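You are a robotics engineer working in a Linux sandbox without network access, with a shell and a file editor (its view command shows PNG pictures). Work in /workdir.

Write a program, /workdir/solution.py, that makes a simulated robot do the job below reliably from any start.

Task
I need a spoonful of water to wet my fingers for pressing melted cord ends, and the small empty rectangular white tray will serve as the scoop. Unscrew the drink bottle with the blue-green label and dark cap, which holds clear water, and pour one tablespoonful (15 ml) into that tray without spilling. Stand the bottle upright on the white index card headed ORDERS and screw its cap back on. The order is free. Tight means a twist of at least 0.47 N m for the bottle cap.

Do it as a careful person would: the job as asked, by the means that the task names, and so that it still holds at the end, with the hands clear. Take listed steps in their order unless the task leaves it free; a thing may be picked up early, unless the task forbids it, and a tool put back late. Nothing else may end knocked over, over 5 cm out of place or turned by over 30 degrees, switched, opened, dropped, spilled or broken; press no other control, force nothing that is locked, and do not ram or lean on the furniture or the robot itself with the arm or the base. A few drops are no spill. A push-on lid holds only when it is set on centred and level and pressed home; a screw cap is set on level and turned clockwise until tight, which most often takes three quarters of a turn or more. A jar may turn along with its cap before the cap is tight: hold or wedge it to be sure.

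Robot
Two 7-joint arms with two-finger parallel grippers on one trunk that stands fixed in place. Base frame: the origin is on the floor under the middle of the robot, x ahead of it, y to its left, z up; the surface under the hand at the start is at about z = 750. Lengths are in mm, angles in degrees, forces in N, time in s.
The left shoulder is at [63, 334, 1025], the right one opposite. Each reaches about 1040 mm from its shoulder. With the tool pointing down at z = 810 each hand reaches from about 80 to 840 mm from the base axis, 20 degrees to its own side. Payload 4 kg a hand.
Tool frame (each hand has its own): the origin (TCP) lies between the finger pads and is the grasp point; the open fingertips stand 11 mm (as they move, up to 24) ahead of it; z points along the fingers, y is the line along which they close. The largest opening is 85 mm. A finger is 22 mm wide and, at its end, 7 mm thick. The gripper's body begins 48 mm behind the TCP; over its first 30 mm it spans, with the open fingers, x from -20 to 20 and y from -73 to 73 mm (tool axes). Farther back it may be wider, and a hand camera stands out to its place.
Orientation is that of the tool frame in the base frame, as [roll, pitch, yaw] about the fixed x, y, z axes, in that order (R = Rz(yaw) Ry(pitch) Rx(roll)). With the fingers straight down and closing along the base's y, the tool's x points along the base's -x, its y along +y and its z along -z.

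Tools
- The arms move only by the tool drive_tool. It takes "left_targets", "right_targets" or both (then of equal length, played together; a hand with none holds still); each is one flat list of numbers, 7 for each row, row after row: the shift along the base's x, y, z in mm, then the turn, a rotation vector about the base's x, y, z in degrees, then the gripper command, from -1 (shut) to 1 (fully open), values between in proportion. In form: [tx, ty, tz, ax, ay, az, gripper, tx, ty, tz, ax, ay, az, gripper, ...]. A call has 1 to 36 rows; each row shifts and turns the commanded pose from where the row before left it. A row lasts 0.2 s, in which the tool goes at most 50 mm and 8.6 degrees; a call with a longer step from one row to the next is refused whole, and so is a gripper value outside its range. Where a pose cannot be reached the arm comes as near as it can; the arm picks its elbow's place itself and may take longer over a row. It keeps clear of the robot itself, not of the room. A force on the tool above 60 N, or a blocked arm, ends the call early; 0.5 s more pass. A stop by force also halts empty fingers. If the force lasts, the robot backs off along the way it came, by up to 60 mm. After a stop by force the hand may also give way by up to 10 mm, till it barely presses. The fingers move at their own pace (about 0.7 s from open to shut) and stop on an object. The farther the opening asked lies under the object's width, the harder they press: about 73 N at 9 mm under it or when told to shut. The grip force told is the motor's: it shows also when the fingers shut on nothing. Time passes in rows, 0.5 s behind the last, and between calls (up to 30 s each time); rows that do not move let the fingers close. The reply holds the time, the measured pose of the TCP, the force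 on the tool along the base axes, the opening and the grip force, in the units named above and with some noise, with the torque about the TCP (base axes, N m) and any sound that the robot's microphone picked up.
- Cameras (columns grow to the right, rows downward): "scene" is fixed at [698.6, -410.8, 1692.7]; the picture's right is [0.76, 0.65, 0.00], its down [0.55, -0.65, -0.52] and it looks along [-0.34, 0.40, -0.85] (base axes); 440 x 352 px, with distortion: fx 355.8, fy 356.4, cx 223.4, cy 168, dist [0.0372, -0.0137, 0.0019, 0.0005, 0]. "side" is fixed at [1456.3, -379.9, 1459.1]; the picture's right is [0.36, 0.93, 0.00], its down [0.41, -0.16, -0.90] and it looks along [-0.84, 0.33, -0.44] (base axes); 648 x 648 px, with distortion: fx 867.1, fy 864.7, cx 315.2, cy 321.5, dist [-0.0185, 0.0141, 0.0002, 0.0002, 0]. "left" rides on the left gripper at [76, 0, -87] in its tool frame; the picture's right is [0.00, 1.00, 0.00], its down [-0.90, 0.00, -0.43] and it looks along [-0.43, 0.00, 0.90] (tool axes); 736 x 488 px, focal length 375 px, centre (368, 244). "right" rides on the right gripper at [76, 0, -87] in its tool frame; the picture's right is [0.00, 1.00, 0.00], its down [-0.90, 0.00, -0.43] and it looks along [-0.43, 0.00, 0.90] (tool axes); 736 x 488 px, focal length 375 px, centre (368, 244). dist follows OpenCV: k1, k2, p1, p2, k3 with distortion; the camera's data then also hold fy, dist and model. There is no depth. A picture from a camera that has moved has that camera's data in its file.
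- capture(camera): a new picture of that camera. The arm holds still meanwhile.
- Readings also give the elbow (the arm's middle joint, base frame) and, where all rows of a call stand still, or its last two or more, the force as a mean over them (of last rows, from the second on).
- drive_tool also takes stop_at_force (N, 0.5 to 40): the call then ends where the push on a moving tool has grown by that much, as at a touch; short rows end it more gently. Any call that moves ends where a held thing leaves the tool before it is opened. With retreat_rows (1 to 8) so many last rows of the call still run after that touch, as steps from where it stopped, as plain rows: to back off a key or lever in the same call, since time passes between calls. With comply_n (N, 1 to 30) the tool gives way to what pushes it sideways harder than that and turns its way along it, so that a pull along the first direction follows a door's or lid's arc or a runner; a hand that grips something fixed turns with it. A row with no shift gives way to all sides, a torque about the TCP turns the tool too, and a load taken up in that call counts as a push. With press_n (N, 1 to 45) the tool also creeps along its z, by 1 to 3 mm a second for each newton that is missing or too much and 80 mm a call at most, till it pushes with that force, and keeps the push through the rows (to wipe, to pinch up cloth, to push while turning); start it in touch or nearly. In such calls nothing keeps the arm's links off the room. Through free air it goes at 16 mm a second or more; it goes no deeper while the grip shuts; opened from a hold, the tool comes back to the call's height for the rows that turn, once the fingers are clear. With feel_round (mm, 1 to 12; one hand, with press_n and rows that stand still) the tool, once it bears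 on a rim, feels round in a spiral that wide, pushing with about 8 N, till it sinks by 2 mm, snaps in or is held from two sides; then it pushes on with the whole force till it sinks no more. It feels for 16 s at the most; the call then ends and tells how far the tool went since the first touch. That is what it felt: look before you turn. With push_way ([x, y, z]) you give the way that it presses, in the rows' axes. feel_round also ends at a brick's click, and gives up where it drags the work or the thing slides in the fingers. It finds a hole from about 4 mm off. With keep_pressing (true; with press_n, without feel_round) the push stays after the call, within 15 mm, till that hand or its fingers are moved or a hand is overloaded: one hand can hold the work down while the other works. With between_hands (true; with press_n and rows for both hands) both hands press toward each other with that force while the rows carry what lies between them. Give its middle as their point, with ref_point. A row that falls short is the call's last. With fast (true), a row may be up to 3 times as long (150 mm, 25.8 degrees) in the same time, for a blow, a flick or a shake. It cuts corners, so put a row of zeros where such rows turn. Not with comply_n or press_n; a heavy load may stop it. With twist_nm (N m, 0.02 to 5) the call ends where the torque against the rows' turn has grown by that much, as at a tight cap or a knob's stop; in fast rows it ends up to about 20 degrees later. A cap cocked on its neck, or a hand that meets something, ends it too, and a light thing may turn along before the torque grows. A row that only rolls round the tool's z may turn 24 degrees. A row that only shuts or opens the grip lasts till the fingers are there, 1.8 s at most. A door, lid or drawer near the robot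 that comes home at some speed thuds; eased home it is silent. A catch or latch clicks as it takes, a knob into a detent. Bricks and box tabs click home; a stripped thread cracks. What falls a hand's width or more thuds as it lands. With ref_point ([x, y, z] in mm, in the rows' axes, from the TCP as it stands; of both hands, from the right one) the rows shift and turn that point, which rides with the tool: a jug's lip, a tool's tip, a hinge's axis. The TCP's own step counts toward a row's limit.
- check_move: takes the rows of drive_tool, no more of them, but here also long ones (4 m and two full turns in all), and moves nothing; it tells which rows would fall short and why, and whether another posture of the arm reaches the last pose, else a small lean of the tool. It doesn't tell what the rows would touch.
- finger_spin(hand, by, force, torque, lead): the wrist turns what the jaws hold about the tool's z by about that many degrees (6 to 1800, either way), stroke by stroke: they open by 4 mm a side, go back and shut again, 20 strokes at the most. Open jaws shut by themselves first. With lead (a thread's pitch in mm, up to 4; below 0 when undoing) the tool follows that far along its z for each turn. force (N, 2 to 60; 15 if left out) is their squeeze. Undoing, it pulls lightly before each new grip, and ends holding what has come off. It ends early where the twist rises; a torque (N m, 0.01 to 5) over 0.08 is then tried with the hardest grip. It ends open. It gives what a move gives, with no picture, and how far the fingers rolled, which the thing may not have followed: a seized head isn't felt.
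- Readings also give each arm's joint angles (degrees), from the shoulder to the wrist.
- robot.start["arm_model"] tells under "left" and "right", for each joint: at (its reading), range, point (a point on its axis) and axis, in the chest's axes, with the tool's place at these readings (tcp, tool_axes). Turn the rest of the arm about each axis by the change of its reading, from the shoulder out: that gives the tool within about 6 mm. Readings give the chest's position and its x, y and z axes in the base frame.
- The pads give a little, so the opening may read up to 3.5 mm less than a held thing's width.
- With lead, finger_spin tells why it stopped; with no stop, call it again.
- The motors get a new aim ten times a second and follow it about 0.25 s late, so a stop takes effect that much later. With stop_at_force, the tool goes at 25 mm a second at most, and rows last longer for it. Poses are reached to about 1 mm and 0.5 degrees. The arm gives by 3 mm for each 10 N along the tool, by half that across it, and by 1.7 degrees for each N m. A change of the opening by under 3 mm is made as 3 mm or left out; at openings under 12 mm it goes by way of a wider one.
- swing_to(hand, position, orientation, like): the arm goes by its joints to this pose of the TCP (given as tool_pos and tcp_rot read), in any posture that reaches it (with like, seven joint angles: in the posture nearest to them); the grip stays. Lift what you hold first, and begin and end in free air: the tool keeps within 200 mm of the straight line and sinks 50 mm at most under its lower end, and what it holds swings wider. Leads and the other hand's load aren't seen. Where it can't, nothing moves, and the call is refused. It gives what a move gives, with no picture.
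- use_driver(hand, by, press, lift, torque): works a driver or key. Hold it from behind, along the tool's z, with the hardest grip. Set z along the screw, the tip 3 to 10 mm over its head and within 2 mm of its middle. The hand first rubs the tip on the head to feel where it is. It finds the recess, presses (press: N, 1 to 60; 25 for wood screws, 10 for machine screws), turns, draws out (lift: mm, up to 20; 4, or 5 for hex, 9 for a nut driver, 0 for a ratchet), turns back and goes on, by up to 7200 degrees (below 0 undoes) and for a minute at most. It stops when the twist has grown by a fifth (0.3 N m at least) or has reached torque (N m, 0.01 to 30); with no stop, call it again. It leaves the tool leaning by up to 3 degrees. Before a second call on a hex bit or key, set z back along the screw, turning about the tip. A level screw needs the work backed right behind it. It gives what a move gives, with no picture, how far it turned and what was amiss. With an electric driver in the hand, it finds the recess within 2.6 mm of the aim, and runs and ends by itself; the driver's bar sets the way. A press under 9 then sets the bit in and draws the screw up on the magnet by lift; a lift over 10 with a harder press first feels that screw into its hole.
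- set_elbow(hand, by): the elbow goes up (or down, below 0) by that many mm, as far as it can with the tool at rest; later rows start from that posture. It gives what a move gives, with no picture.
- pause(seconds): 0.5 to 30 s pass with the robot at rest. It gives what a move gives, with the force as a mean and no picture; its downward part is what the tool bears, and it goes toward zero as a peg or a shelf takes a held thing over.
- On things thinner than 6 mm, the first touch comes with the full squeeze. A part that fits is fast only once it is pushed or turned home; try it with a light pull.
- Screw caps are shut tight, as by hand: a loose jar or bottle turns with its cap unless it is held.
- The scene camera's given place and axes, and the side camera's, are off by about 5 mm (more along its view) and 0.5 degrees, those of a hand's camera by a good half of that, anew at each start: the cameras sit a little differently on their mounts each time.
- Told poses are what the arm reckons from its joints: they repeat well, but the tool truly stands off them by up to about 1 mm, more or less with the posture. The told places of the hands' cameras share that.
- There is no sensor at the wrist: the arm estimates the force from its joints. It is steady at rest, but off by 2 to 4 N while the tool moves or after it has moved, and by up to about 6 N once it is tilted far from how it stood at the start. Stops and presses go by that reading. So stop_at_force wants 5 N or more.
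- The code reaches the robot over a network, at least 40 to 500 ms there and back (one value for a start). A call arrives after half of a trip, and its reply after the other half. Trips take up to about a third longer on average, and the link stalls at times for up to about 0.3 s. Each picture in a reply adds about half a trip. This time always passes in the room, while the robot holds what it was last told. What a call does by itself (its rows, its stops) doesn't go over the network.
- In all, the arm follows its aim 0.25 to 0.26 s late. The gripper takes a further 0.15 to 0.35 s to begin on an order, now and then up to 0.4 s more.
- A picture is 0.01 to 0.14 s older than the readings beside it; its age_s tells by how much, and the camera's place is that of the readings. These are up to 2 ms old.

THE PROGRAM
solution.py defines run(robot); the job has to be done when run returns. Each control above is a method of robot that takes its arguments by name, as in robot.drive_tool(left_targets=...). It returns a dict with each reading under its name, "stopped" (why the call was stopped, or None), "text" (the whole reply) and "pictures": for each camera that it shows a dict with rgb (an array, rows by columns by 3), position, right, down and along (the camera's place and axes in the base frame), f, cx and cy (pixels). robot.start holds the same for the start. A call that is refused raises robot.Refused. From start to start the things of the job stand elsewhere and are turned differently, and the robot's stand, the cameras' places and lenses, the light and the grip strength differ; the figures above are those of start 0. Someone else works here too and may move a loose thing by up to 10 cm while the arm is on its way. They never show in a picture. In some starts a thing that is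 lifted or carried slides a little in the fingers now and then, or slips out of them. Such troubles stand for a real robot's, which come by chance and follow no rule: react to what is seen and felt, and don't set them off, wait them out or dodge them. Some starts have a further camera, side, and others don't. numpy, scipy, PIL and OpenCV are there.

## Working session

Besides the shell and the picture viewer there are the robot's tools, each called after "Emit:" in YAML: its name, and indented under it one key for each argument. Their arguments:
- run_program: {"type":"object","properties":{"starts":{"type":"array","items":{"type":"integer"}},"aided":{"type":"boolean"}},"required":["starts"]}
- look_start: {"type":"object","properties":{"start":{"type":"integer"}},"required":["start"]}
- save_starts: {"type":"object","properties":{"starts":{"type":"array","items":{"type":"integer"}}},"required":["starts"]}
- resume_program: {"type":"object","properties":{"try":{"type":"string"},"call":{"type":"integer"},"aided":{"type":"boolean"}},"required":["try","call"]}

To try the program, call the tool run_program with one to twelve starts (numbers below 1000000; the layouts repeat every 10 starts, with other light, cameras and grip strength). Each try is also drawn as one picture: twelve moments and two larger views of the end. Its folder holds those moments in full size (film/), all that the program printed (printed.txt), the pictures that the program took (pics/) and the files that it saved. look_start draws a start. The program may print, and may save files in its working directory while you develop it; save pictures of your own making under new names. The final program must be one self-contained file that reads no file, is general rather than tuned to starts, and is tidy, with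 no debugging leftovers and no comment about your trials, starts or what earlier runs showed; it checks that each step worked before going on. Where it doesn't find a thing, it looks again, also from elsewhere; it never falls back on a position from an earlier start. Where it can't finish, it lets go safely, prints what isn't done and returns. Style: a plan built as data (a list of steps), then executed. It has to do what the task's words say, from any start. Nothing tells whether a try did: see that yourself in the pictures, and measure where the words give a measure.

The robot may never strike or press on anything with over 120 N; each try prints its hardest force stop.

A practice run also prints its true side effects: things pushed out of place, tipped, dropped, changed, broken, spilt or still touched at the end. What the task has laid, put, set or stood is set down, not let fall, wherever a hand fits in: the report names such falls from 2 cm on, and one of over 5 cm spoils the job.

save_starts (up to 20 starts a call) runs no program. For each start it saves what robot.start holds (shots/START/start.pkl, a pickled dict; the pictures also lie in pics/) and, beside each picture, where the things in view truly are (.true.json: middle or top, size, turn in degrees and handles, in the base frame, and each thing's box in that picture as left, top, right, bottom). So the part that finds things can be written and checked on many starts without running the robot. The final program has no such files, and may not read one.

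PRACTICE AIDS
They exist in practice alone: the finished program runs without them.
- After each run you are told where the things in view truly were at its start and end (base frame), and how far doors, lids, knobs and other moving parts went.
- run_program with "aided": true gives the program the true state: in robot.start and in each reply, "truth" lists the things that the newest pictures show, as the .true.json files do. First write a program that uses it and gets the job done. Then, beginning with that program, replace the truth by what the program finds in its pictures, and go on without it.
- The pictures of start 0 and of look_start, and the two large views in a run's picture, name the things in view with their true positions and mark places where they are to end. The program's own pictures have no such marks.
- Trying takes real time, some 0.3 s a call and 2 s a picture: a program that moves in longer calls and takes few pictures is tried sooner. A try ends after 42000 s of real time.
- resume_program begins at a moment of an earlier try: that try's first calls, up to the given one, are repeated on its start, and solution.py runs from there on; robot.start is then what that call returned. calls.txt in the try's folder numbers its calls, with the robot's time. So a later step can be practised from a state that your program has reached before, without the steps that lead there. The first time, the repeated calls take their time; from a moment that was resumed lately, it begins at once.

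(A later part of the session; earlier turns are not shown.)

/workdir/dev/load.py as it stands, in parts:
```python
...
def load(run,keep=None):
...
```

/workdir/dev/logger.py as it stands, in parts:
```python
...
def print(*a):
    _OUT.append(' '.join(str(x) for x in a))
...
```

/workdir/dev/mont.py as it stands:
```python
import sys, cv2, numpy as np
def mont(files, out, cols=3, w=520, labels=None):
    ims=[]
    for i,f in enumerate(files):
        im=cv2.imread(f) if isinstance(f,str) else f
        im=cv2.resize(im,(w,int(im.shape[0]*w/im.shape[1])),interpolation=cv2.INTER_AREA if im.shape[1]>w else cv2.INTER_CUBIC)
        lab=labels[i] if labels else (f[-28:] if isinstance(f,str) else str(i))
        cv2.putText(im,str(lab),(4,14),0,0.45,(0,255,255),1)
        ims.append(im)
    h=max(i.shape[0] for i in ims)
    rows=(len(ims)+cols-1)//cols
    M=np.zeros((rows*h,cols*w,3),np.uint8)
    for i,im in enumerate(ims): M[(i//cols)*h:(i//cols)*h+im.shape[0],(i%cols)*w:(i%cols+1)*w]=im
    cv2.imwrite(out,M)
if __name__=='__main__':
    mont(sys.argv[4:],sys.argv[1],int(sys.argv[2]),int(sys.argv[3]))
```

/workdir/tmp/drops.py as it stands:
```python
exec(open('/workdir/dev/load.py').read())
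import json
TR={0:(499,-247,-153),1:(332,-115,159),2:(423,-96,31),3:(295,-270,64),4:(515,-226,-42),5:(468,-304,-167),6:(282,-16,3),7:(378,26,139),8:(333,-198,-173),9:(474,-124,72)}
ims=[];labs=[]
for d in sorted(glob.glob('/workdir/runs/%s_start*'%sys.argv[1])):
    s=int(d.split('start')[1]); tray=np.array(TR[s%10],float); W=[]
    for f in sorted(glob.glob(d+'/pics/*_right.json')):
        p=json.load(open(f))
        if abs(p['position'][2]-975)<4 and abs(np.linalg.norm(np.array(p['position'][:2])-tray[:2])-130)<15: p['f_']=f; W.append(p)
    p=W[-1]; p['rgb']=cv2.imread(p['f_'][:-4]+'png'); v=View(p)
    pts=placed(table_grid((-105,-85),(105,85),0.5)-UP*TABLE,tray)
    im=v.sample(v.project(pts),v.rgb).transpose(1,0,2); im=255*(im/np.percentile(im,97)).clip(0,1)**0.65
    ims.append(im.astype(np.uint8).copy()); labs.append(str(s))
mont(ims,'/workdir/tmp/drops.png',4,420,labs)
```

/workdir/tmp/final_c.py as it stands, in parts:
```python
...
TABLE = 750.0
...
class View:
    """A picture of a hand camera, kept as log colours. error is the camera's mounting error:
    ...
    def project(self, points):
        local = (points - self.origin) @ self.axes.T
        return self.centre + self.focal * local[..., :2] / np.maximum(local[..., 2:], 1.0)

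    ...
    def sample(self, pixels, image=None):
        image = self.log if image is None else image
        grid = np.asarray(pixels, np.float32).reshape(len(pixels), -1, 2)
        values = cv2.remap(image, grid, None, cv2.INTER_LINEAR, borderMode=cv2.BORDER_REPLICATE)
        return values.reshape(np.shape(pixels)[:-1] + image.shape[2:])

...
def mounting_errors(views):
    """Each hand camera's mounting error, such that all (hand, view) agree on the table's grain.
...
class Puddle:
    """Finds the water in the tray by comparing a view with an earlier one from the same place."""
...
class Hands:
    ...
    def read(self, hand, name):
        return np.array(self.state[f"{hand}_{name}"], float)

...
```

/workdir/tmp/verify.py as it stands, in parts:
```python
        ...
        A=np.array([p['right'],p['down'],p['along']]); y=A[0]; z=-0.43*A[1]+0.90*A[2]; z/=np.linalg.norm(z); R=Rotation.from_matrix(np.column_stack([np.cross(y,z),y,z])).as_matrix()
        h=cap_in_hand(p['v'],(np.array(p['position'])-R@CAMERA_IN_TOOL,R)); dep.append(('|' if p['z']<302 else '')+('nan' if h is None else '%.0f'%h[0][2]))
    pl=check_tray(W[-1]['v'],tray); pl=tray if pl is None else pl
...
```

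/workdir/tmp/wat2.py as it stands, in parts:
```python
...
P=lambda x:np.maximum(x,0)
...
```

Emit:
run_program:
  starts: [164,165,166,167,168,169,170,171,172,173,174,175]

```text
start 164: the program ran to its end; ended at 513 s after 235 calls; force stops 0; side effects: none; picture: runs/046_start164/film.png
truly, at the start (base frame, mm): sports drink bottle middle [532.0, -56.0, 852.0], turned -63.0 degrees; bead tray middle [515.0, -226.0, 759.0], turned -42.0 degrees; index card middle [367.0, 30.0, 751.0], turned -113.0 degrees; bottle cap middle [532.0, -56.0, 950.0], turned -63.0 degrees; shaker lid middle [677.0, 135.0, 831.0], turned -52.0 degrees; pepper dial middle [676.0, 136.0, 830.0], turned to 90.0 degrees (shut 0.0, open 90.0); shaker lid middle [706.0, 98.0, 831.0], turned -70.0 degrees; salt dial middle [707.0, 98.0, 830.0], turned to 0.0 degrees (shut 0.0, open 90.0); pepper shaker middle [677.0, 135.0, 791.0], turned -52.0 degrees; paracord middle [630.0, 53.0, 753.0]; salt shaker middle [706.0, 98.0, 791.0], turned -70.0 degrees
truly, at the end (base frame, mm): sports drink bottle middle [367.0, 32.0, 854.0], turned -70.0 degrees; bead tray middle [515.0, -226.0, 759.0], turned -42.0 degrees; index card middle [367.0, 30.0, 751.0], turned -113.0 degrees; paracord offcut middle [566.0, 426.0, 752.0]; paracord offcut middle [571.0, -556.0, 752.0]; bottle cap middle [367.0, 32.0, 952.0], turned -160.0 degrees; paracord middle [653.0, -415.0, 753.0]
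truly, parts that move: pepper dial turns from 0 (shut) to 90 (open) degrees: 90 at the start, 90 to 90 on the way, 90 at the end; salt dial turns from 0 (shut) to 90 (open) degrees: 0 at the start, 0 to 0 on the way, 0 at the end; left sunglasses arm turns from 0 (shut) to 82 (open) degrees: -0 at the start, -0 to -0 on the way, -0 at the end; right sunglasses arm turns from 0 (shut) to 90 (open) degrees: 0 at the start, 0 to 0 on the way, 0 at the end; gas lever slides from 0 (shut) to 3 (open) mm: -0 at the start, -0 to -0 on the way, -0 at the end; spark wheel turns from 0 (shut) to 360 (open) degrees: 0 at the start, 0 to 0 on the way, 0 at the end
By the water level, 15.1 ml are in the tray.

start 165: the program ran to its end; ended at 466 s after 225 calls; force stops 0; side effects: none; picture: runs/046_start165/film.png
truly, at the start (base frame, mm): sports drink bottle middle [511.0, -101.0, 852.0], turned -177.0 degrees; bead tray middle [468.0, -304.0, 759.0], turned -166.0 degrees; index card middle [420.0, 321.0, 751.0], turned 84.0 degrees; bottle cap middle [511.0, -101.0, 950.0], turned -177.0 degrees; shaker lid middle [626.0, 136.0, 831.0], turned -52.0 degrees; pepper dial middle [626.0, 136.0, 830.0], turned to 90.0 degrees (shut 0.0, open 90.0); shaker lid middle [656.0, 98.0, 831.0], turned -70.0 degrees; salt dial middle [657.0, 98.0, 830.0], turned to 0.0 degrees (shut 0.0, open 90.0); pepper shaker middle [626.0, 136.0, 791.0], turned -52.0 degrees; salt shaker middle [656.0, 98.0, 791.0], turned -70.0 degrees; paracord middle [580.0, 53.0, 753.0]
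truly, at the end (base frame, mm): sports drink bottle middle [422.0, 322.0, 854.0], turned -144.0 degrees; bead tray middle [468.0, -304.0, 759.0], turned -166.0 degrees; index card middle [420.0, 321.0, 751.0], turned 85.0 degrees; bottle cap middle [422.0, 322.0, 952.0], turned 131.0 degrees; paracord offcut middle [516.0, 426.0, 752.0]; paracord middle [603.0, -415.0, 753.0]; paracord offcut middle [521.0, -556.0, 752.0]
truly, parts that move: pepper dial turns from 0 (shut) to 90 (open) degrees: 90 at the start, 90 to 90 on the way, 90 at the end; salt dial turns from 0 (shut) to 90 (open) degrees: 0 at the start, 0 to 0 on the way, 0 at the end; left sunglasses arm turns from 0 (shut) to 82 (open) degrees: -0 at the start, -0 to -0 on the way, -0 at the end; right sunglasses arm turns from 0 (shut) to 90 (open) degrees: 0 at the start, 0 to 0 on the way, 0 at the end; gas lever slides from 0 (shut) to 3 (open) mm: -0 at the start, -0 to -0 on the way, -0 at the end; spark wheel turns from 0 (shut) to 360 (open) degrees: 0 at the start, 0 to 0 on the way, 0 at the end
By the water level, 15.4 ml are in the tray.

start 166: the program ran to its end; ended at 460 s after 212 calls; force stops 0; side effects: none; picture: runs/046_start166/film.png
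truly, at the start (base frame, mm): sports drink bottle middle [496.0, 129.0, 852.0], turned 72.0 degrees; bead tray middle [282.0, -16.0, 759.0], turned 3.0 degrees; index card middle [310.0, 253.0, 751.0], turned -27.0 degrees; bottle cap middle [496.0, 129.0, 950.0], turned 72.0 degrees; shaker lid middle [627.0, 185.0, 831.0], turned -52.0 degrees; pepper dial middle [626.0, 186.0, 830.0], turned to 90.0 degrees (shut 0.0, open 90.0); paracord offcut middle [516.0, 476.0, 752.0]; shaker lid middle [656.0, 148.0, 831.0], turned -70.0 degrees; salt dial middle [657.0, 148.0, 830.0], turned to 0.0 degrees (shut 0.0, open 90.0); pepper shaker middle [627.0, 185.0, 791.0], turned -52.0 degrees; paracord middle [580.0, 103.0, 753.0]; left sunglasses arm middle [696.0, -24.0, 773.0], turned to -0.0 degrees (shut 0.0, open 82.0); right sunglasses arm middle [711.0, -144.0, 773.0], turned to 0.0 degrees (shut 0.0, open 90.0); salt shaker middle [656.0, 148.0, 791.0], turned -70.0 degrees
truly, at the end (base frame, mm): sports drink bottle middle [310.0, 253.0, 854.0], turned 73.0 degrees; bead tray middle [282.0, -16.0, 759.0], turned 3.0 degrees; index card middle [310.0, 253.0, 751.0], turned -27.0 degrees; bottle cap middle [310.0, 253.0, 952.0], turned -13.0 degrees; paracord offcut middle [516.0, 476.0, 752.0]; paracord offcut middle [521.0, -506.0, 752.0]; paracord middle [603.0, -365.0, 753.0]; shaker lid middle [627.0, 185.0, 831.0], turned -52.0 degrees
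truly, parts that move: pepper dial turns from 0 (shut) to 90 (open) degrees: 90 at the start, 90 to 90 on the way, 90 at the end; salt dial turns from 0 (shut) to 90 (open) degrees: 0 at the start, 0 to 0 on the way, 0 at the end; left sunglasses arm turns from 0 (shut) to 82 (open) degrees: -0 at the start, -0 to -0 on the way, -0 at the end; right sunglasses arm turns from 0 (shut) to 90 (open) degrees: 0 at the start, 0 to 0 on the way, 0 at the end; spark wheel turns from 0 (shut) to 360 (open) degrees: 0 at the start, 0 to 0 on the way, 0 at the end
By the water level, 14.1 ml are in the tray.

start 167: the program ran to its end; ended at 453 s after 212 calls; force stops 0; side effects: none; picture: runs/046_start167/film.png
truly, at the start (base frame, mm): sports drink bottle middle [540.0, 141.0, 852.0], turned 52.0 degrees; bead tray middle [378.0, 26.0, 759.0], turned 139.0 degrees; index card middle [415.0, 443.0, 751.0], turned -133.0 degrees; bottle cap middle [540.0, 141.0, 950.0], turned 52.0 degrees; paracord offcut middle [566.0, 526.0, 752.0]; paracord middle [630.0, 153.0, 753.0]
truly, at the end (base frame, mm): sports drink bottle middle [412.0, 442.0, 854.0], turned 100.0 degrees; bead tray middle [378.0, 26.0, 759.0], turned 139.0 degrees; index card middle [415.0, 443.0, 751.0], turned -132.0 degrees; bottle cap middle [412.0, 442.0, 952.0], turned 6.0 degrees; paracord offcut middle [571.0, -456.0, 752.0]; paracord offcut middle [566.0, 526.0, 752.0]; shaker lid middle [677.0, 235.0, 831.0], turned -52.0 degrees; pepper dial middle [676.0, 236.0, 830.0], turned to 90.0 degrees (shut 0.0, open 90.0)
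truly, parts that move: pepper dial turns from 0 (shut) to 90 (open) degrees: 90 at the start, 90 to 90 on the way, 90 at the end; salt dial turns from 0 (shut) to 90 (open) degrees: 0 at the start, 0 to 0 on the way, 0 at the end; left sunglasses arm turns from 0 (shut) to 82 (open) degrees: -0 at the start, -0 to -0 on the way, -0 at the end; right sunglasses arm turns from 0 (shut) to 90 (open) degrees: 0 at the start, 0 to 0 on the way, 0 at the end
By the water level, 14.6 ml are in the tray.

start 168: the program ran to its end; ended at 447 s after 197 calls; force stops 0; side effects: none; picture: runs/046_start168/film.png
truly, at the start (base frame, mm): sports drink bottle middle [542.0, -49.0, 852.0], turned 158.0 degrees; bead tray middle [333.0, -198.0, 759.0], turned -173.0 degrees; index card middle [459.0, 321.0, 751.0], turned -60.0 degrees; bottle cap middle [542.0, -49.0, 950.0], turned 158.0 degrees; shaker lid middle [677.0, 135.0, 831.0], turned -52.0 degrees; pepper dial middle [676.0, 136.0, 830.0], turned to 90.0 degrees (shut 0.0, open 90.0); shaker lid middle [706.0, 98.0, 831.0], turned -70.0 degrees; salt dial middle [707.0, 98.0, 830.0], turned to 0.0 degrees (shut 0.0, open 90.0); pepper shaker middle [677.0, 135.0, 791.0], turned -52.0 degrees; paracord middle [630.0, 53.0, 753.0]; paracord offcut middle [566.0, 426.0, 752.0]; salt shaker middle [706.0, 98.0, 791.0], turned -70.0 degrees
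truly, at the end (base frame, mm): sports drink bottle middle [457.0, 321.0, 854.0], turned -178.0 degrees; bead tray middle [333.0, -198.0, 759.0], turned -173.0 degrees; index card middle [459.0, 321.0, 751.0], turned -60.0 degrees; bottle cap middle [457.0, 321.0, 952.0], turned 101.0 degrees; paracord offcut middle [566.0, 426.0, 752.0]; paracord middle [653.0, -415.0, 753.0]
truly, parts that move: pepper dial turns from 0 (shut) to 90 (open) degrees: 90 at the start, 90 to 90 on the way, 90 at the end; salt dial turns from 0 (shut) to 90 (open) degrees: 0 at the start, 0 to 0 on the way, 0 at the end; left sunglasses arm turns from 0 (shut) to 82 (open) degrees: -0 at the start, -0 to -0 on the way, -0 at the end; right sunglasses arm turns from 0 (shut) to 90 (open) degrees: 0 at the start, 0 to 0 on the way, 0 at the end; gas lever slides from 0 (shut) to 3 (open) mm: -0 at the start, -0 to -0 on the way, -0 at the end; spark wheel turns from 0 (shut) to 360 (open) degrees: 0 at the start, 0 to 0 on the way, 0 at the end
By the water level, 15.7 ml are in the tray.

start 169: the program ran to its end; ended at 509 s after 230 calls; force stops 0; side effects: none; picture: runs/046_start169/film.png
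truly, at the start (base frame, mm): sports drink bottle middle [494.0, 22.0, 852.0], turned 161.0 degrees; bead tray middle [474.0, -124.0, 759.0], turned 72.0 degrees; index card middle [286.0, 25.0, 751.0], turned 105.0 degrees; bottle cap middle [494.0, 22.0, 950.0], turned 161.0 degrees; shaker lid middle [627.0, 185.0, 831.0], turned -52.0 degrees; pepper dial middle [626.0, 186.0, 830.0], turned to 90.0 degrees (shut 0.0, open 90.0); shaker lid middle [656.0, 148.0, 831.0], turned -70.0 degrees; salt dial middle [657.0, 148.0, 830.0], turned to 0.0 degrees (shut 0.0, open 90.0); pepper shaker middle [627.0, 185.0, 791.0], turned -52.0 degrees; paracord middle [580.0, 103.0, 753.0]; salt shaker middle [656.0, 148.0, 791.0], turned -70.0 degrees
truly, at the end (base frame, mm): sports drink bottle middle [285.0, 25.0, 854.0], turned 147.0 degrees; bead tray middle [474.0, -124.0, 759.0], turned 72.0 degrees; index card middle [286.0, 25.0, 751.0], turned 105.0 degrees; paracord offcut middle [516.0, 476.0, 752.0]; paracord offcut middle [521.0, -506.0, 752.0]; paracord middle [603.0, -365.0, 753.0]; shaker lid middle [627.0, 185.0, 831.0], turned -52.0 degrees; pepper dial middle [626.0, 186.0, 830.0], turned to 90.0 degrees (shut 0.0, open 90.0)
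truly, parts that move: pepper dial turns from 0 (shut) to 90 (open) degrees: 90 at the start, 90 to 90 on the way, 90 at the end; salt dial turns from 0 (shut) to 90 (open) degrees: 0 at the start, 0 to 0 on the way, 0 at the end; right sunglasses arm turns from 0 (shut) to 90 (open) degrees: 0 at the start, 0 to 0 on the way, 0 at the end; left sunglasses arm turns from 0 (shut) to 82 (open) degrees: -0 at the start, -0 to -0 on the way, -0 at the end; gas lever slides from 0 (shut) to 3 (open) mm: -0 at the start, -0 to -0 on the way, -0 at the end; spark wheel turns from 0 (shut) to 360 (open) degrees: 0 at the start, 0 to 0 on the way, 0 at the end
By the water level, 14.8 ml are in the tray.

start 170: the program ran to its end; ended at 491 s after 234 calls; force stops 0; side effects: none; picture: runs/046_start170/film.png
truly, at the start (base frame, mm): sports drink bottle middle [522.0, -91.0, 852.0], turned 133.0 degrees; bead tray middle [499.0, -247.0, 759.0], turned -153.0 degrees; index card middle [421.0, 361.0, 751.0], turned -162.0 degrees; bottle cap middle [522.0, -91.0, 950.0], turned 133.0 degrees
truly, at the end (base frame, mm): sports drink bottle middle [422.0, 363.0, 854.0], turned -168.0 degrees; bead tray middle [499.0, -247.0, 759.0], turned -153.0 degrees; index card middle [421.0, 361.0, 751.0], turned -162.0 degrees; bottle cap middle [422.0, 363.0, 952.0], turned 88.0 degrees; paracord offcut middle [566.0, 476.0, 752.0]; paracord offcut middle [571.0, -506.0, 752.0]; paracord middle [653.0, -365.0, 753.0]
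truly, parts that move: pepper dial turns from 0 (shut) to 90 (open) degrees: 90 at the start, 90 to 90 on the way, 90 at the end; salt dial turns from 0 (shut) to 90 (open) degrees: 0 at the start, 0 to 0 on the way, 0 at the end; right sunglasses arm turns from 0 (shut) to 90 (open) degrees: 0 at the start, 0 to 0 on the way, 0 at the end; left sunglasses arm turns from 0 (shut) to 82 (open) degrees: -0 at the start, -0 to -0 on the way, -0 at the end; gas lever slides from 0 (shut) to 3 (open) mm: -0 at the start, -0 to -0 on the way, -0 at the end; spark wheel turns from 0 (shut) to 360 (open) degrees: 0 at the start, 0 to 0 on the way, 0 at the end
By the water level, 14.8 ml are in the tray.

start 171: the program ran to its end; ended at 424 s after 190 calls; force stops 0; side effects: none; picture: runs/046_start171/film.png
truly, at the start (base frame, mm): sports drink bottle middle [520.0, 50.0, 852.0], turned -57.0 degrees; bead tray middle [332.0, -115.0, 759.0], turned 159.0 degrees; index card middle [452.0, 343.0, 751.0], turned -115.0 degrees; bottle cap middle [520.0, 50.0, 950.0], turned -57.0 degrees; paracord offcut middle [566.0, 426.0, 752.0]; shaker lid middle [677.0, 135.0, 831.0], turned -52.0 degrees; pepper dial middle [676.0, 136.0, 830.0], turned to 90.0 degrees (shut 0.0, open 90.0); pepper shaker middle [677.0, 135.0, 791.0], turned -52.0 degrees; shaker lid middle [706.0, 98.0, 831.0], turned -70.0 degrees; salt dial middle [707.0, 98.0, 830.0], turned to 0.0 degrees (shut 0.0, open 90.0)
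truly, at the end (base frame, mm): sports drink bottle middle [450.0, 341.0, 854.0], turned -33.0 degrees; bead tray middle [332.0, -115.0, 759.0], turned 159.0 degrees; index card middle [452.0, 343.0, 751.0], turned -115.0 degrees; bottle cap middle [450.0, 341.0, 952.0], turned -122.0 degrees; paracord offcut middle [566.0, 426.0, 752.0]; paracord middle [653.0, -415.0, 753.0]
truly, parts that move: pepper dial turns from 0 (shut) to 90 (open) degrees: 90 at the start, 90 to 90 on the way, 90 at the end; salt dial turns from 0 (shut) to 90 (open) degrees: 0 at the start, 0 to 0 on the way, 0 at the end; left sunglasses arm turns from 0 (shut) to 82 (open) degrees: -0 at the start, -0 to -0 on the way, -0 at the end; right sunglasses arm turns from 0 (shut) to 90 (open) degrees: 0 at the start, 0 to 0 on the way, 0 at the end; spark wheel turns from 0 (shut) to 360 (open) degrees: 0 at the start, 0 to 0 on the way, 0 at the end
By the water level, 14.1 ml are in the tray.

start 172: the program ran to its end; ended at 546 s after 277 calls; force stops 0; side effects: none; picture: runs/046_start172/film.png
truly, at the start (base frame, mm): sports drink bottle middle [501.0, 56.0, 852.0], turned 73.0 degrees; bead tray middle [423.0, -96.0, 759.0], turned 31.0 degrees; index card middle [416.0, 293.0, 751.0], turned -145.0 degrees; bottle cap middle [501.0, 56.0, 950.0], turned 73.0 degrees; shaker lid middle [627.0, 185.0, 831.0], turned -52.0 degrees; pepper dial middle [626.0, 186.0, 830.0], turned to 90.0 degrees (shut 0.0, open 90.0); shaker lid middle [656.0, 148.0, 831.0], turned -70.0 degrees; salt dial middle [657.0, 148.0, 830.0], turned to 0.0 degrees (shut 0.0, open 90.0); pepper shaker middle [627.0, 185.0, 791.0], turned -52.0 degrees; paracord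 middle [580.0, 103.0, 753.0]; salt shaker middle [656.0, 148.0, 791.0], turned -70.0 degrees
truly, at the end (base frame, mm): sports drink bottle middle [418.0, 291.0, 854.0], turned 111.0 degrees; bead tray middle [423.0, -96.0, 759.0], turned 31.0 degrees; index card middle [416.0, 293.0, 751.0], turned -145.0 degrees; bottle cap middle [418.0, 291.0, 952.0], turned 0.0 degrees; paracord offcut middle [516.0, 476.0, 752.0]; paracord offcut middle [521.0, -506.0, 752.0]; paracord middle [603.0, -365.0, 753.0]; shaker lid middle [627.0, 185.0, 831.0], turned -52.0 degrees; pepper dial middle [626.0, 186.0, 830.0], turned to 90.0 degrees (shut 0.0, open 90.0)
truly, parts that move: pepper dial turns from 0 (shut) to 90 (open) degrees: 90 at the start, 90 to 90 on the way, 90 at the end; salt dial turns from 0 (shut) to 90 (open) degrees: 0 at the start, 0 to 0 on the way, 0 at the end; right sunglasses arm turns from 0 (shut) to 90 (open) degrees: 0 at the start, 0 to 0 on the way, 0 at the end; left sunglasses arm turns from 0 (shut) to 82 (open) degrees: -0 at the start, -0 to -0 on the way, -0 at the end; gas lever slides from 0 (shut) to 3 (open) mm: -0 at the start, -0 to -0 on the way, -0 at the end; spark wheel turns from 0 (shut) to 360 (open) degrees: 0 at the start, 0 to 0 on the way, 0 at the end
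By the water level, 15.1 ml are in the tray.

start 173: the program ran to its end; ended at 515 s after 255 calls; force stops 0; side effects: none; picture: runs/046_start173/film.png
truly, at the start (base frame, mm): sports drink bottle middle [490.0, -19.0, 852.0], turned 40.0 degrees; bead tray middle [295.0, -270.0, 759.0], turned 64.0 degrees; index card middle [370.0, 280.0, 751.0], turned -89.0 degrees; bottle cap middle [490.0, -19.0, 950.0], turned 40.0 degrees; shaker lid middle [627.0, 185.0, 831.0], turned -52.0 degrees; pepper dial middle [626.0, 186.0, 830.0], turned to 90.0 degrees (shut 0.0, open 90.0); shaker lid middle [656.0, 148.0, 831.0], turned -70.0 degrees; salt dial middle [657.0, 148.0, 830.0], turned to 0.0 degrees (shut 0.0, open 90.0); pepper shaker middle [627.0, 185.0, 791.0], turned -52.0 degrees; paracord middle [580.0, 103.0, 753.0]; salt shaker middle [656.0, 148.0, 791.0], turned -70.0 degrees
truly, at the end (base frame, mm): sports drink bottle middle [366.0, 280.0, 854.0], turned 70.0 degrees; bead tray middle [295.0, -270.0, 759.0], turned 64.0 degrees; index card middle [370.0, 280.0, 751.0], turned -89.0 degrees; bottle cap middle [366.0, 280.0, 952.0], turned -21.0 degrees; paracord offcut middle [516.0, 476.0, 752.0]; paracord offcut middle [521.0, -506.0, 752.0]; paracord middle [603.0, -365.0, 753.0]; shaker lid middle [627.0, 185.0, 831.0], turned -52.0 degrees; pepper dial middle [626.0, 186.0, 830.0], turned to 90.0 degrees (shut 0.0, open 90.0)
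truly, parts that move: pepper dial turns from 0 (shut) to 90 (open) degrees: 90 at the start, 90 to 90 on the way, 90 at the end; salt dial turns from 0 (shut) to 90 (open) degrees: 0 at the start, 0 to 0 on the way, 0 at the end; right sunglasses arm turns from 0 (shut) to 90 (open) degrees: 0 at the start, 0 to 0 on the way, 0 at the end; left sunglasses arm turns from 0 (shut) to 82 (open) degrees: -0 at the start, -0 to -0 on the way, -0 at the end; gas lever slides from 0 (shut) to 3 (open) mm: -0 at the start, -0 to -0 on the way, -0 at the end; spark wheel turns from 0 (shut) to 360 (open) degrees: 0 at the start, 0 to 0 on the way, 0 at the end
By the water level, 14.3 ml are in the tray.

start 174: the program ran to its end; ended at 418 s after 173 calls; force stops 0; side effects: none; picture: runs/046_start174/film.png
truly, at the start (base frame, mm): sports drink bottle middle [532.0, -56.0, 852.0], turned -63.0 degrees; bead tray middle [515.0, -226.0, 759.0], turned -42.0 degrees; index card middle [367.0, 30.0, 751.0], turned -113.0 degrees; bottle cap middle [532.0, -56.0, 950.0], turned -63.0 degrees; shaker lid middle [677.0, 135.0, 831.0], turned -52.0 degrees; pepper dial middle [676.0, 136.0, 830.0], turned to 90.0 degrees (shut 0.0, open 90.0); shaker lid middle [706.0, 98.0, 831.0], turned -70.0 degrees; salt dial middle [707.0, 98.0, 830.0], turned to 0.0 degrees (shut 0.0, open 90.0); pepper shaker middle [677.0, 135.0, 791.0], turned -52.0 degrees; paracord middle [630.0, 53.0, 753.0]; salt shaker middle [706.0, 98.0, 791.0], turned -70.0 degrees
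truly, at the end (base frame, mm): sports drink bottle middle [366.0, 28.0, 854.0], turned -70.0 degrees; bead tray middle [515.0, -226.0, 759.0], turned -42.0 degrees; index card middle [367.0, 30.0, 751.0], turned -113.0 degrees; paracord offcut middle [566.0, 426.0, 752.0]; paracord offcut middle [571.0, -556.0, 752.0]; paracord middle [653.0, -415.0, 753.0]; bottle cap middle [366.0, 28.0, 952.0], turned -162.0 degrees
truly, parts that move: pepper dial turns from 0 (shut) to 90 (open) degrees: 90 at the start, 90 to 90 on the way, 90 at the end; salt dial turns from 0 (shut) to 90 (open) degrees: 0 at the start, 0 to 0 on the way, 0 at the end; left sunglasses arm turns from 0 (shut) to 82 (open) degrees: -0 at the start, -0 to -0 on the way, -0 at the end; right sunglasses arm turns from 0 (shut) to 90 (open) degrees: 0 at the start, 0 to 0 on the way, 0 at the end; gas lever slides from 0 (shut) to 3 (open) mm: -0 at the start, -0 to -0 on the way, -0 at the end; spark wheel turns from 0 (shut) to 360 (open) degrees: 0 at the start, 0 to 0 on the way, 0 at the end
By the water level, 14.3 ml are in the tray.

start 175: the program ran to its end; ended at 484 s after 194 calls; force stops 0; side effects: none; picture: runs/046_start175/film.png
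truly, at the start (base frame, mm): sports drink bottle middle [511.0, -101.0, 852.0], turned -177.0 degrees; bead tray middle [468.0, -304.0, 759.0], turned -167.0 degrees; index card middle [420.0, 321.0, 751.0], turned 84.0 degrees; bottle cap middle [511.0, -101.0, 950.0], turned -177.0 degrees; shaker lid middle [627.0, 135.0, 831.0], turned -52.0 degrees; pepper dial middle [626.0, 136.0, 830.0], turned to 90.0 degrees (shut 0.0, open 90.0); shaker lid middle [656.0, 98.0, 831.0], turned -70.0 degrees; salt dial middle [657.0, 98.0, 830.0], turned to 0.0 degrees (shut 0.0, open 90.0); pepper shaker middle [627.0, 135.0, 791.0], turned -52.0 degrees; salt shaker middle [656.0, 98.0, 791.0], turned -70.0 degrees; paracord middle [580.0, 53.0, 753.0]
truly, at the end (base frame, mm): sports drink bottle middle [419.0, 321.0, 854.0], turned -144.0 degrees; bead tray middle [468.0, -304.0, 759.0], turned -167.0 degrees; index card middle [420.0, 321.0, 751.0], turned 84.0 degrees; bottle cap middle [419.0, 321.0, 952.0], turned 129.0 degrees; paracord offcut middle [516.0, 426.0, 752.0]; paracord middle [603.0, -415.0, 753.0]; paracord offcut middle [521.0, -556.0, 752.0]
truly, parts that move: pepper dial turns from 0 (shut) to 90 (open) degrees: 90 at the start, 90 to 90 on the way, 90 at the end; salt dial turns from 0 (shut) to 90 (open) degrees: 0 at the start, 0 to 0 on the way, 0 at the end; left sunglasses arm turns from 0 (shut) to 82 (open) degrees: -0 at the start, -0 to -0 on the way, -0 at the end; right sunglasses arm turns from 0 (shut) to 90 (open) degrees: 0 at the start, 0 to 0 on the way, 0 at the end; gas lever slides from 0 (shut) to 3 (open) mm: -0 at the start, -0 to -0 on the way, -0 at the end; spark wheel turns from 0 (shut) to 360 (open)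 degrees: 0 at the start, 0 to 0 on the way, 0 at the end; green plunger slides from 0 (shut) to 4 (open) mm: -0 at the start, -0 to -0 on the way, -0 at the end
By the water level, 14.4 ml are in the tray.
```

```bash
cd /workdir; cmp solution.py tmp/final_c.py && cmp solution.py runs/046_start175/solution.py && echo same; sed -i "s/p\['z'\]<302/p['z']<299.5/" tmp/verify.py; python3 tmp/verify.py 046; python3 tmp/drops.py 046; cat runs/046_start*/printed.txt | grep -c "Not done"; grep -n "#" solution.py | grep -v -- "----" | cut -c1-170
```

```text
same
164 level 15.1 wet share 1.00 same view from start True spins 2 rounds ['.....', '...', '..'] depths |16 17 16 16 16 16 17 17 17 16
165 level 15.4 wet share 0.91 same view from start True spins 2 rounds ['S', '......'] depths |17 17 17 17 17 17 17 18 17 17 17 17 18 17 17 17 17 16 16 16
166 level 14.1 wet share 0.84 same view from start True spins 2 rounds ['.S', '.....'] depths |15 15 15 15 15 15 15 15 15 15 15 15
167 level 14.6 wet share 1.00 same view from start True spins 2 rounds ['......'] depths |17 17 17 17 18 17 17 17 17 17 17 17 17 17 17 17 17
168 level 15.7 wet share 1.00 same view from start True spins 2 rounds ['.......'] depths |21 21 22 21 21 20 20 21 20 21 20 20 21 21 21 20 20 20
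169 level 14.8 wet share 0.88 same view from start True spins 2 rounds ['S', '.......'] depths |18 30 |19 19 19 19 20 20 19 20 19 19 19
170 level 14.8 wet share 1.00 same view from start True spins 2 rounds ['......', '..'] depths |17 16 16 16 16 15 16 17 16 17 16 17 15 16 16 16 15 15 16 16 16
171 level 14.1 wet share 1.00 same view from start True spins 2 rounds ['......'] depths |18 18 18 18 18 18 18 18 18 18 18 18 18 18 18
172 level 15.1 wet share 0.99 same view from start True spins 2 rounds ['S', '.......', '..', '..'] depths |16 16 16 17 16 16 16 16 16 16 16 15 15
173 level 14.3 wet share 1.00 same view from start True spins 2 rounds ['.......', '..', '..'] depths |19 19 19 19 19 19 19 19 20 20 19 19 19 19 19 19
174 level 14.3 wet share 0.60 same view from start True spins 2 rounds ['....S'] depths |18 19 19 18 19 19 19 18 19 19
175 level 14.4 wet share 1.00 same view from start True spins 2 rounds ['......'] depths |18 18 17 19 20 18 19 19 19 19 19 18 18 18 18 17 18 17 17 17
0
19:# What the bottle holds by the apparent height of the water's edge, which seems lower in the two grooves.
613:# Balls round the hand and wrist, in tool axes: x, y, z, radius.
952:# Drops that cling to the bottle's wall are missing from its level, but do not reach the tray.
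1023:# The fingertips that carry the bottle reach past its collar, not just to its edge.
1043:    # -- looking
1163:    # -- holding the bottle
1267:    # -- the cap
1394:    # -- pouring
1500:    # -- the card
1538:    # -- letting go
1560:# Each step: its name, what it does, and the step without which it cannot be done.
```

View /workdir/tmp/ends.png

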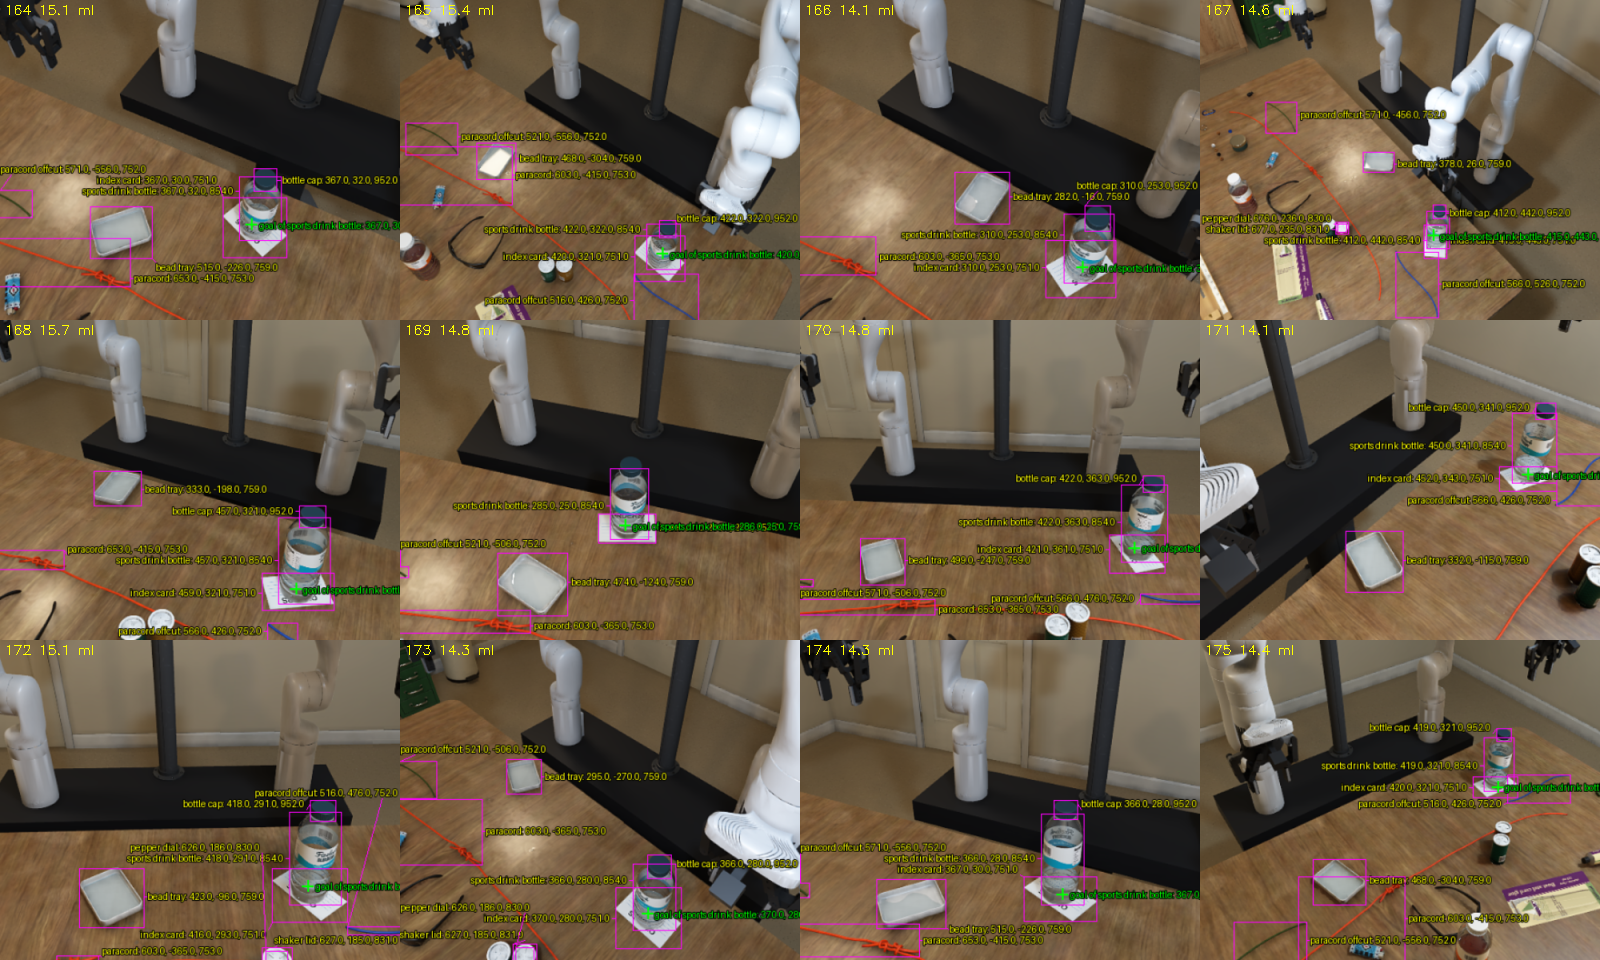

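View /workdir/tmp/drops.png

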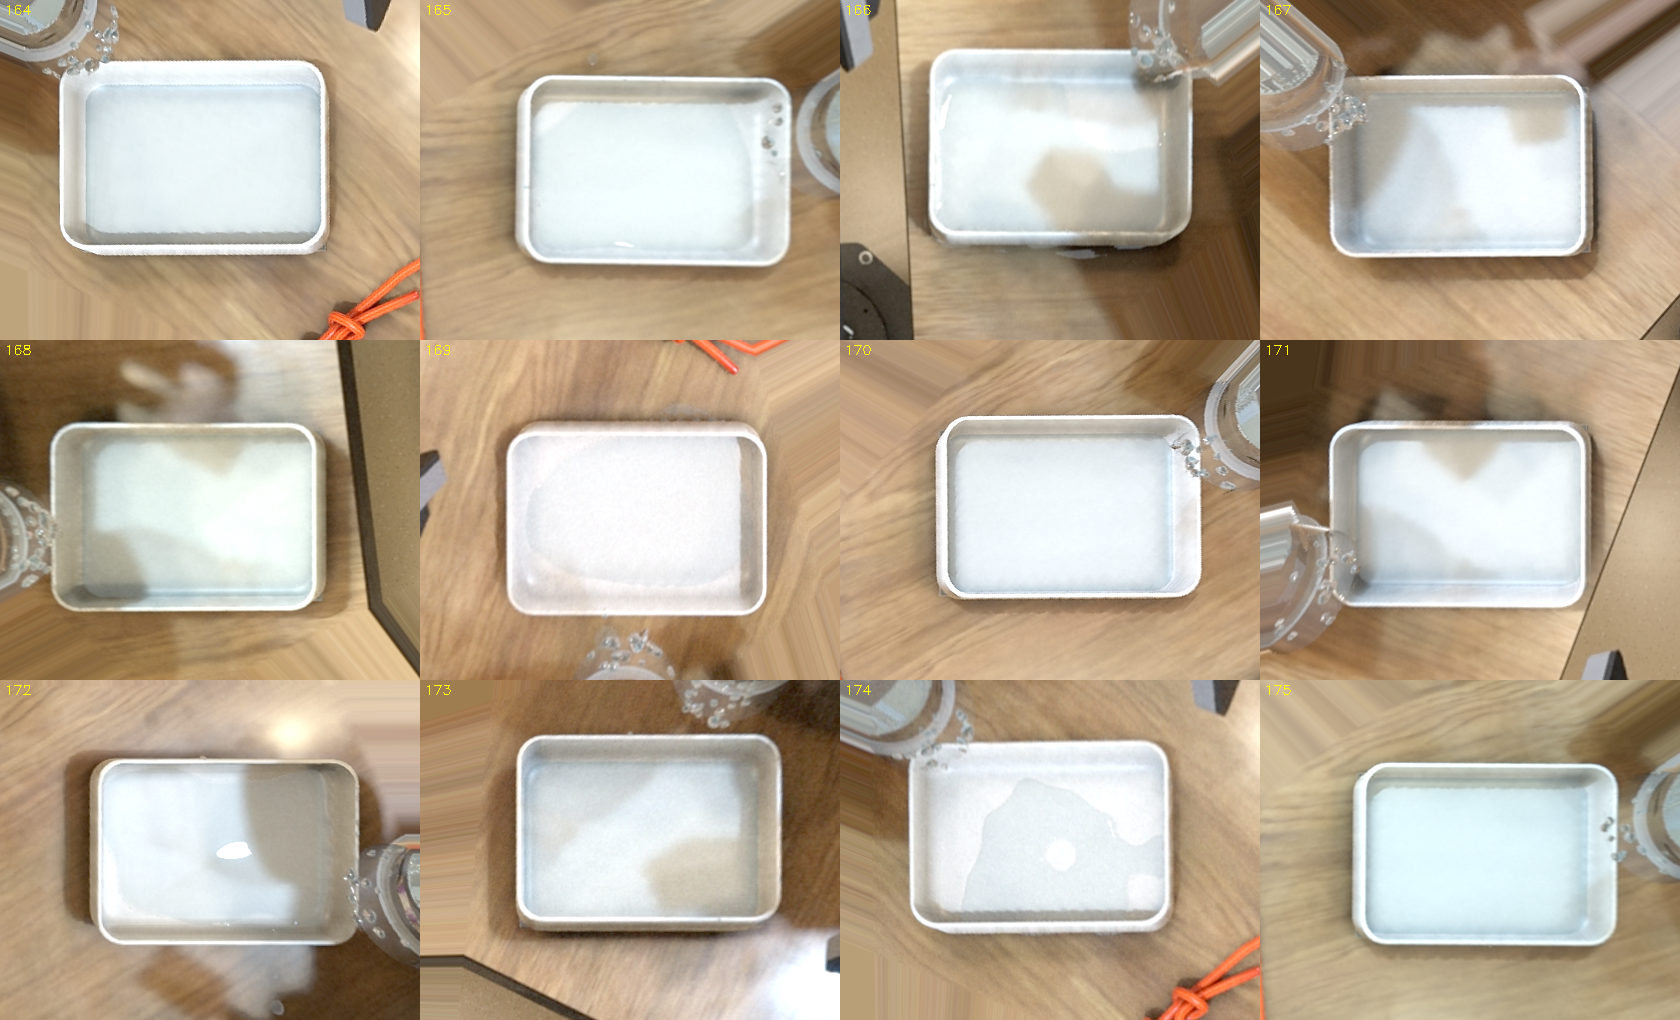

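```bash
cd /workdir && cat > tmp/late.py <<'EOF'
exec(open('/workdir/dev/load.py').read())
import json
d='/workdir/runs/046_start174'; P=[]
for f in sorted(glob.glob(d+'/pics/*_left.json')+glob.glob(d+'/pics/*_right.json')):
    p=json.load(open(f)); p['rgb']=cv2.imread(f[:-4]+'png')[...,::-1]; p['n']=int(os.path.basename(f)[:3]); p['cam']='left' if 'left' in f else 'right'; P.append(p)
E=mounting_errors([(p['cam'],View(p)) for p in P[:8]])
tray=np.array((515,-226,-42),float)
print([(p['n'],p['cam'][0],'tilted' if p['cam']=='left' and abs(p['right'][2])>0.3 else '') for p in P if 60<p['n']<150])
last=max(p['n'] for p in P if p['cam']=='left' and abs(p['right'][2])>0.3 and p['along'][2]>-0.85); print('last tilted left view',last)
tiles=[];labs=[];pu=None
for p in P:
    if p['cam']!='right' or p['n']<last-4: continue
    v=View(p,E['right']); px=v.project(np.array([[515,-226,TABLE]]))[0]
    if not(40<px[0]<696 and 30<px[1]<330): continue
    pu=pu or Puddle(tray,v)
    im=v.sample(v.project(pu.points),v.rgb).transpose(1,0,2); tiles.append(np.ascontiguousarray(im[...,::-1]).astype(np.uint8)); labs.append('pic %d'%p['n'])
mont(tiles[:8],'/workdir/tmp/late.png',4,360,labs[:8])
EOF
python3 tmp/late.py
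```

```text
[(67, 'r', ''), (70, 'r', ''), (74, 'r', ''), (76, 'l', ''), (80, 'l', 'tilted'), (81, 'r', ''), (83, 'l', 'tilted'), (84, 'r', ''), (87, 'l', 'tilted'), (88, 'r', ''), (90, 'l', 'tilted'), (91, 'r', ''), (93, 'l', 'tilted'), (102, 'l', ''), (104, 'l', ''), (106, 'l', ''), (108, 'l', ''), (118, 'r', ''), (121, 'r', ''), (124, 'r', ''), (131, 'r', ''), (135, 'r', ''), (143, 'r', ''), (148, 'r', '')]
last tilted left view 93
```

View /workdir/tmp/late.png

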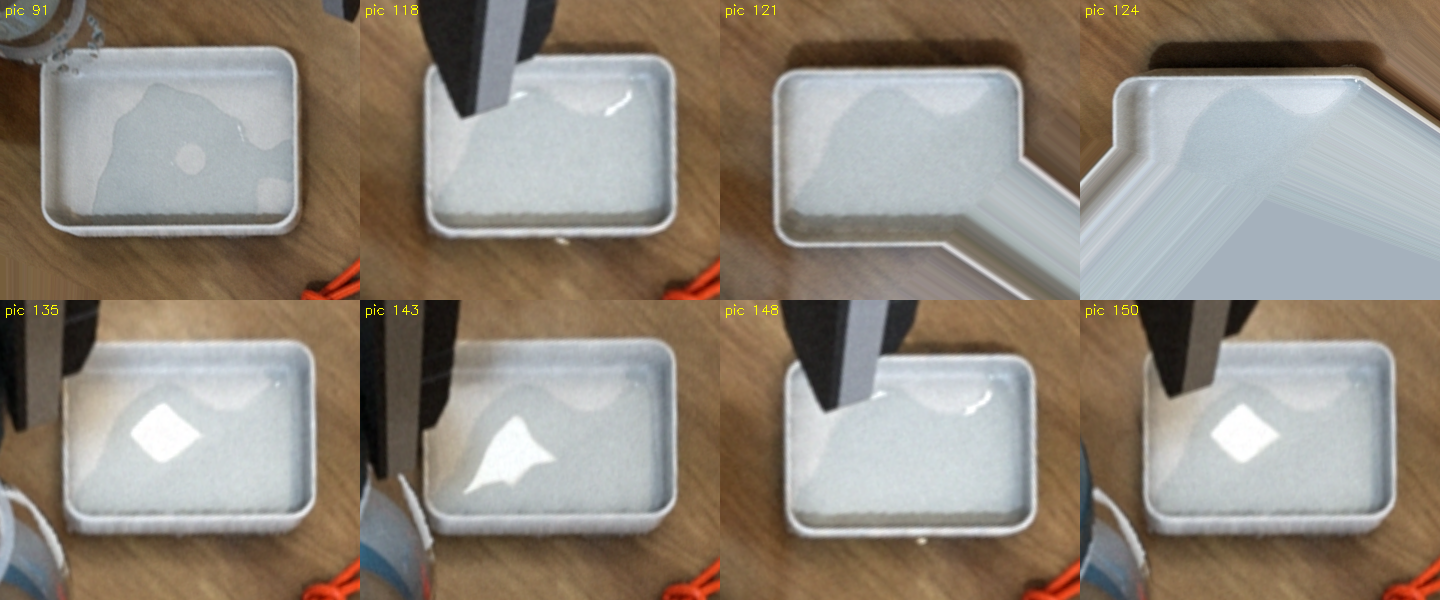

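```bash
cd /workdir && cmp solution.py tmp/final_c.py
```

```text
(no output)
```

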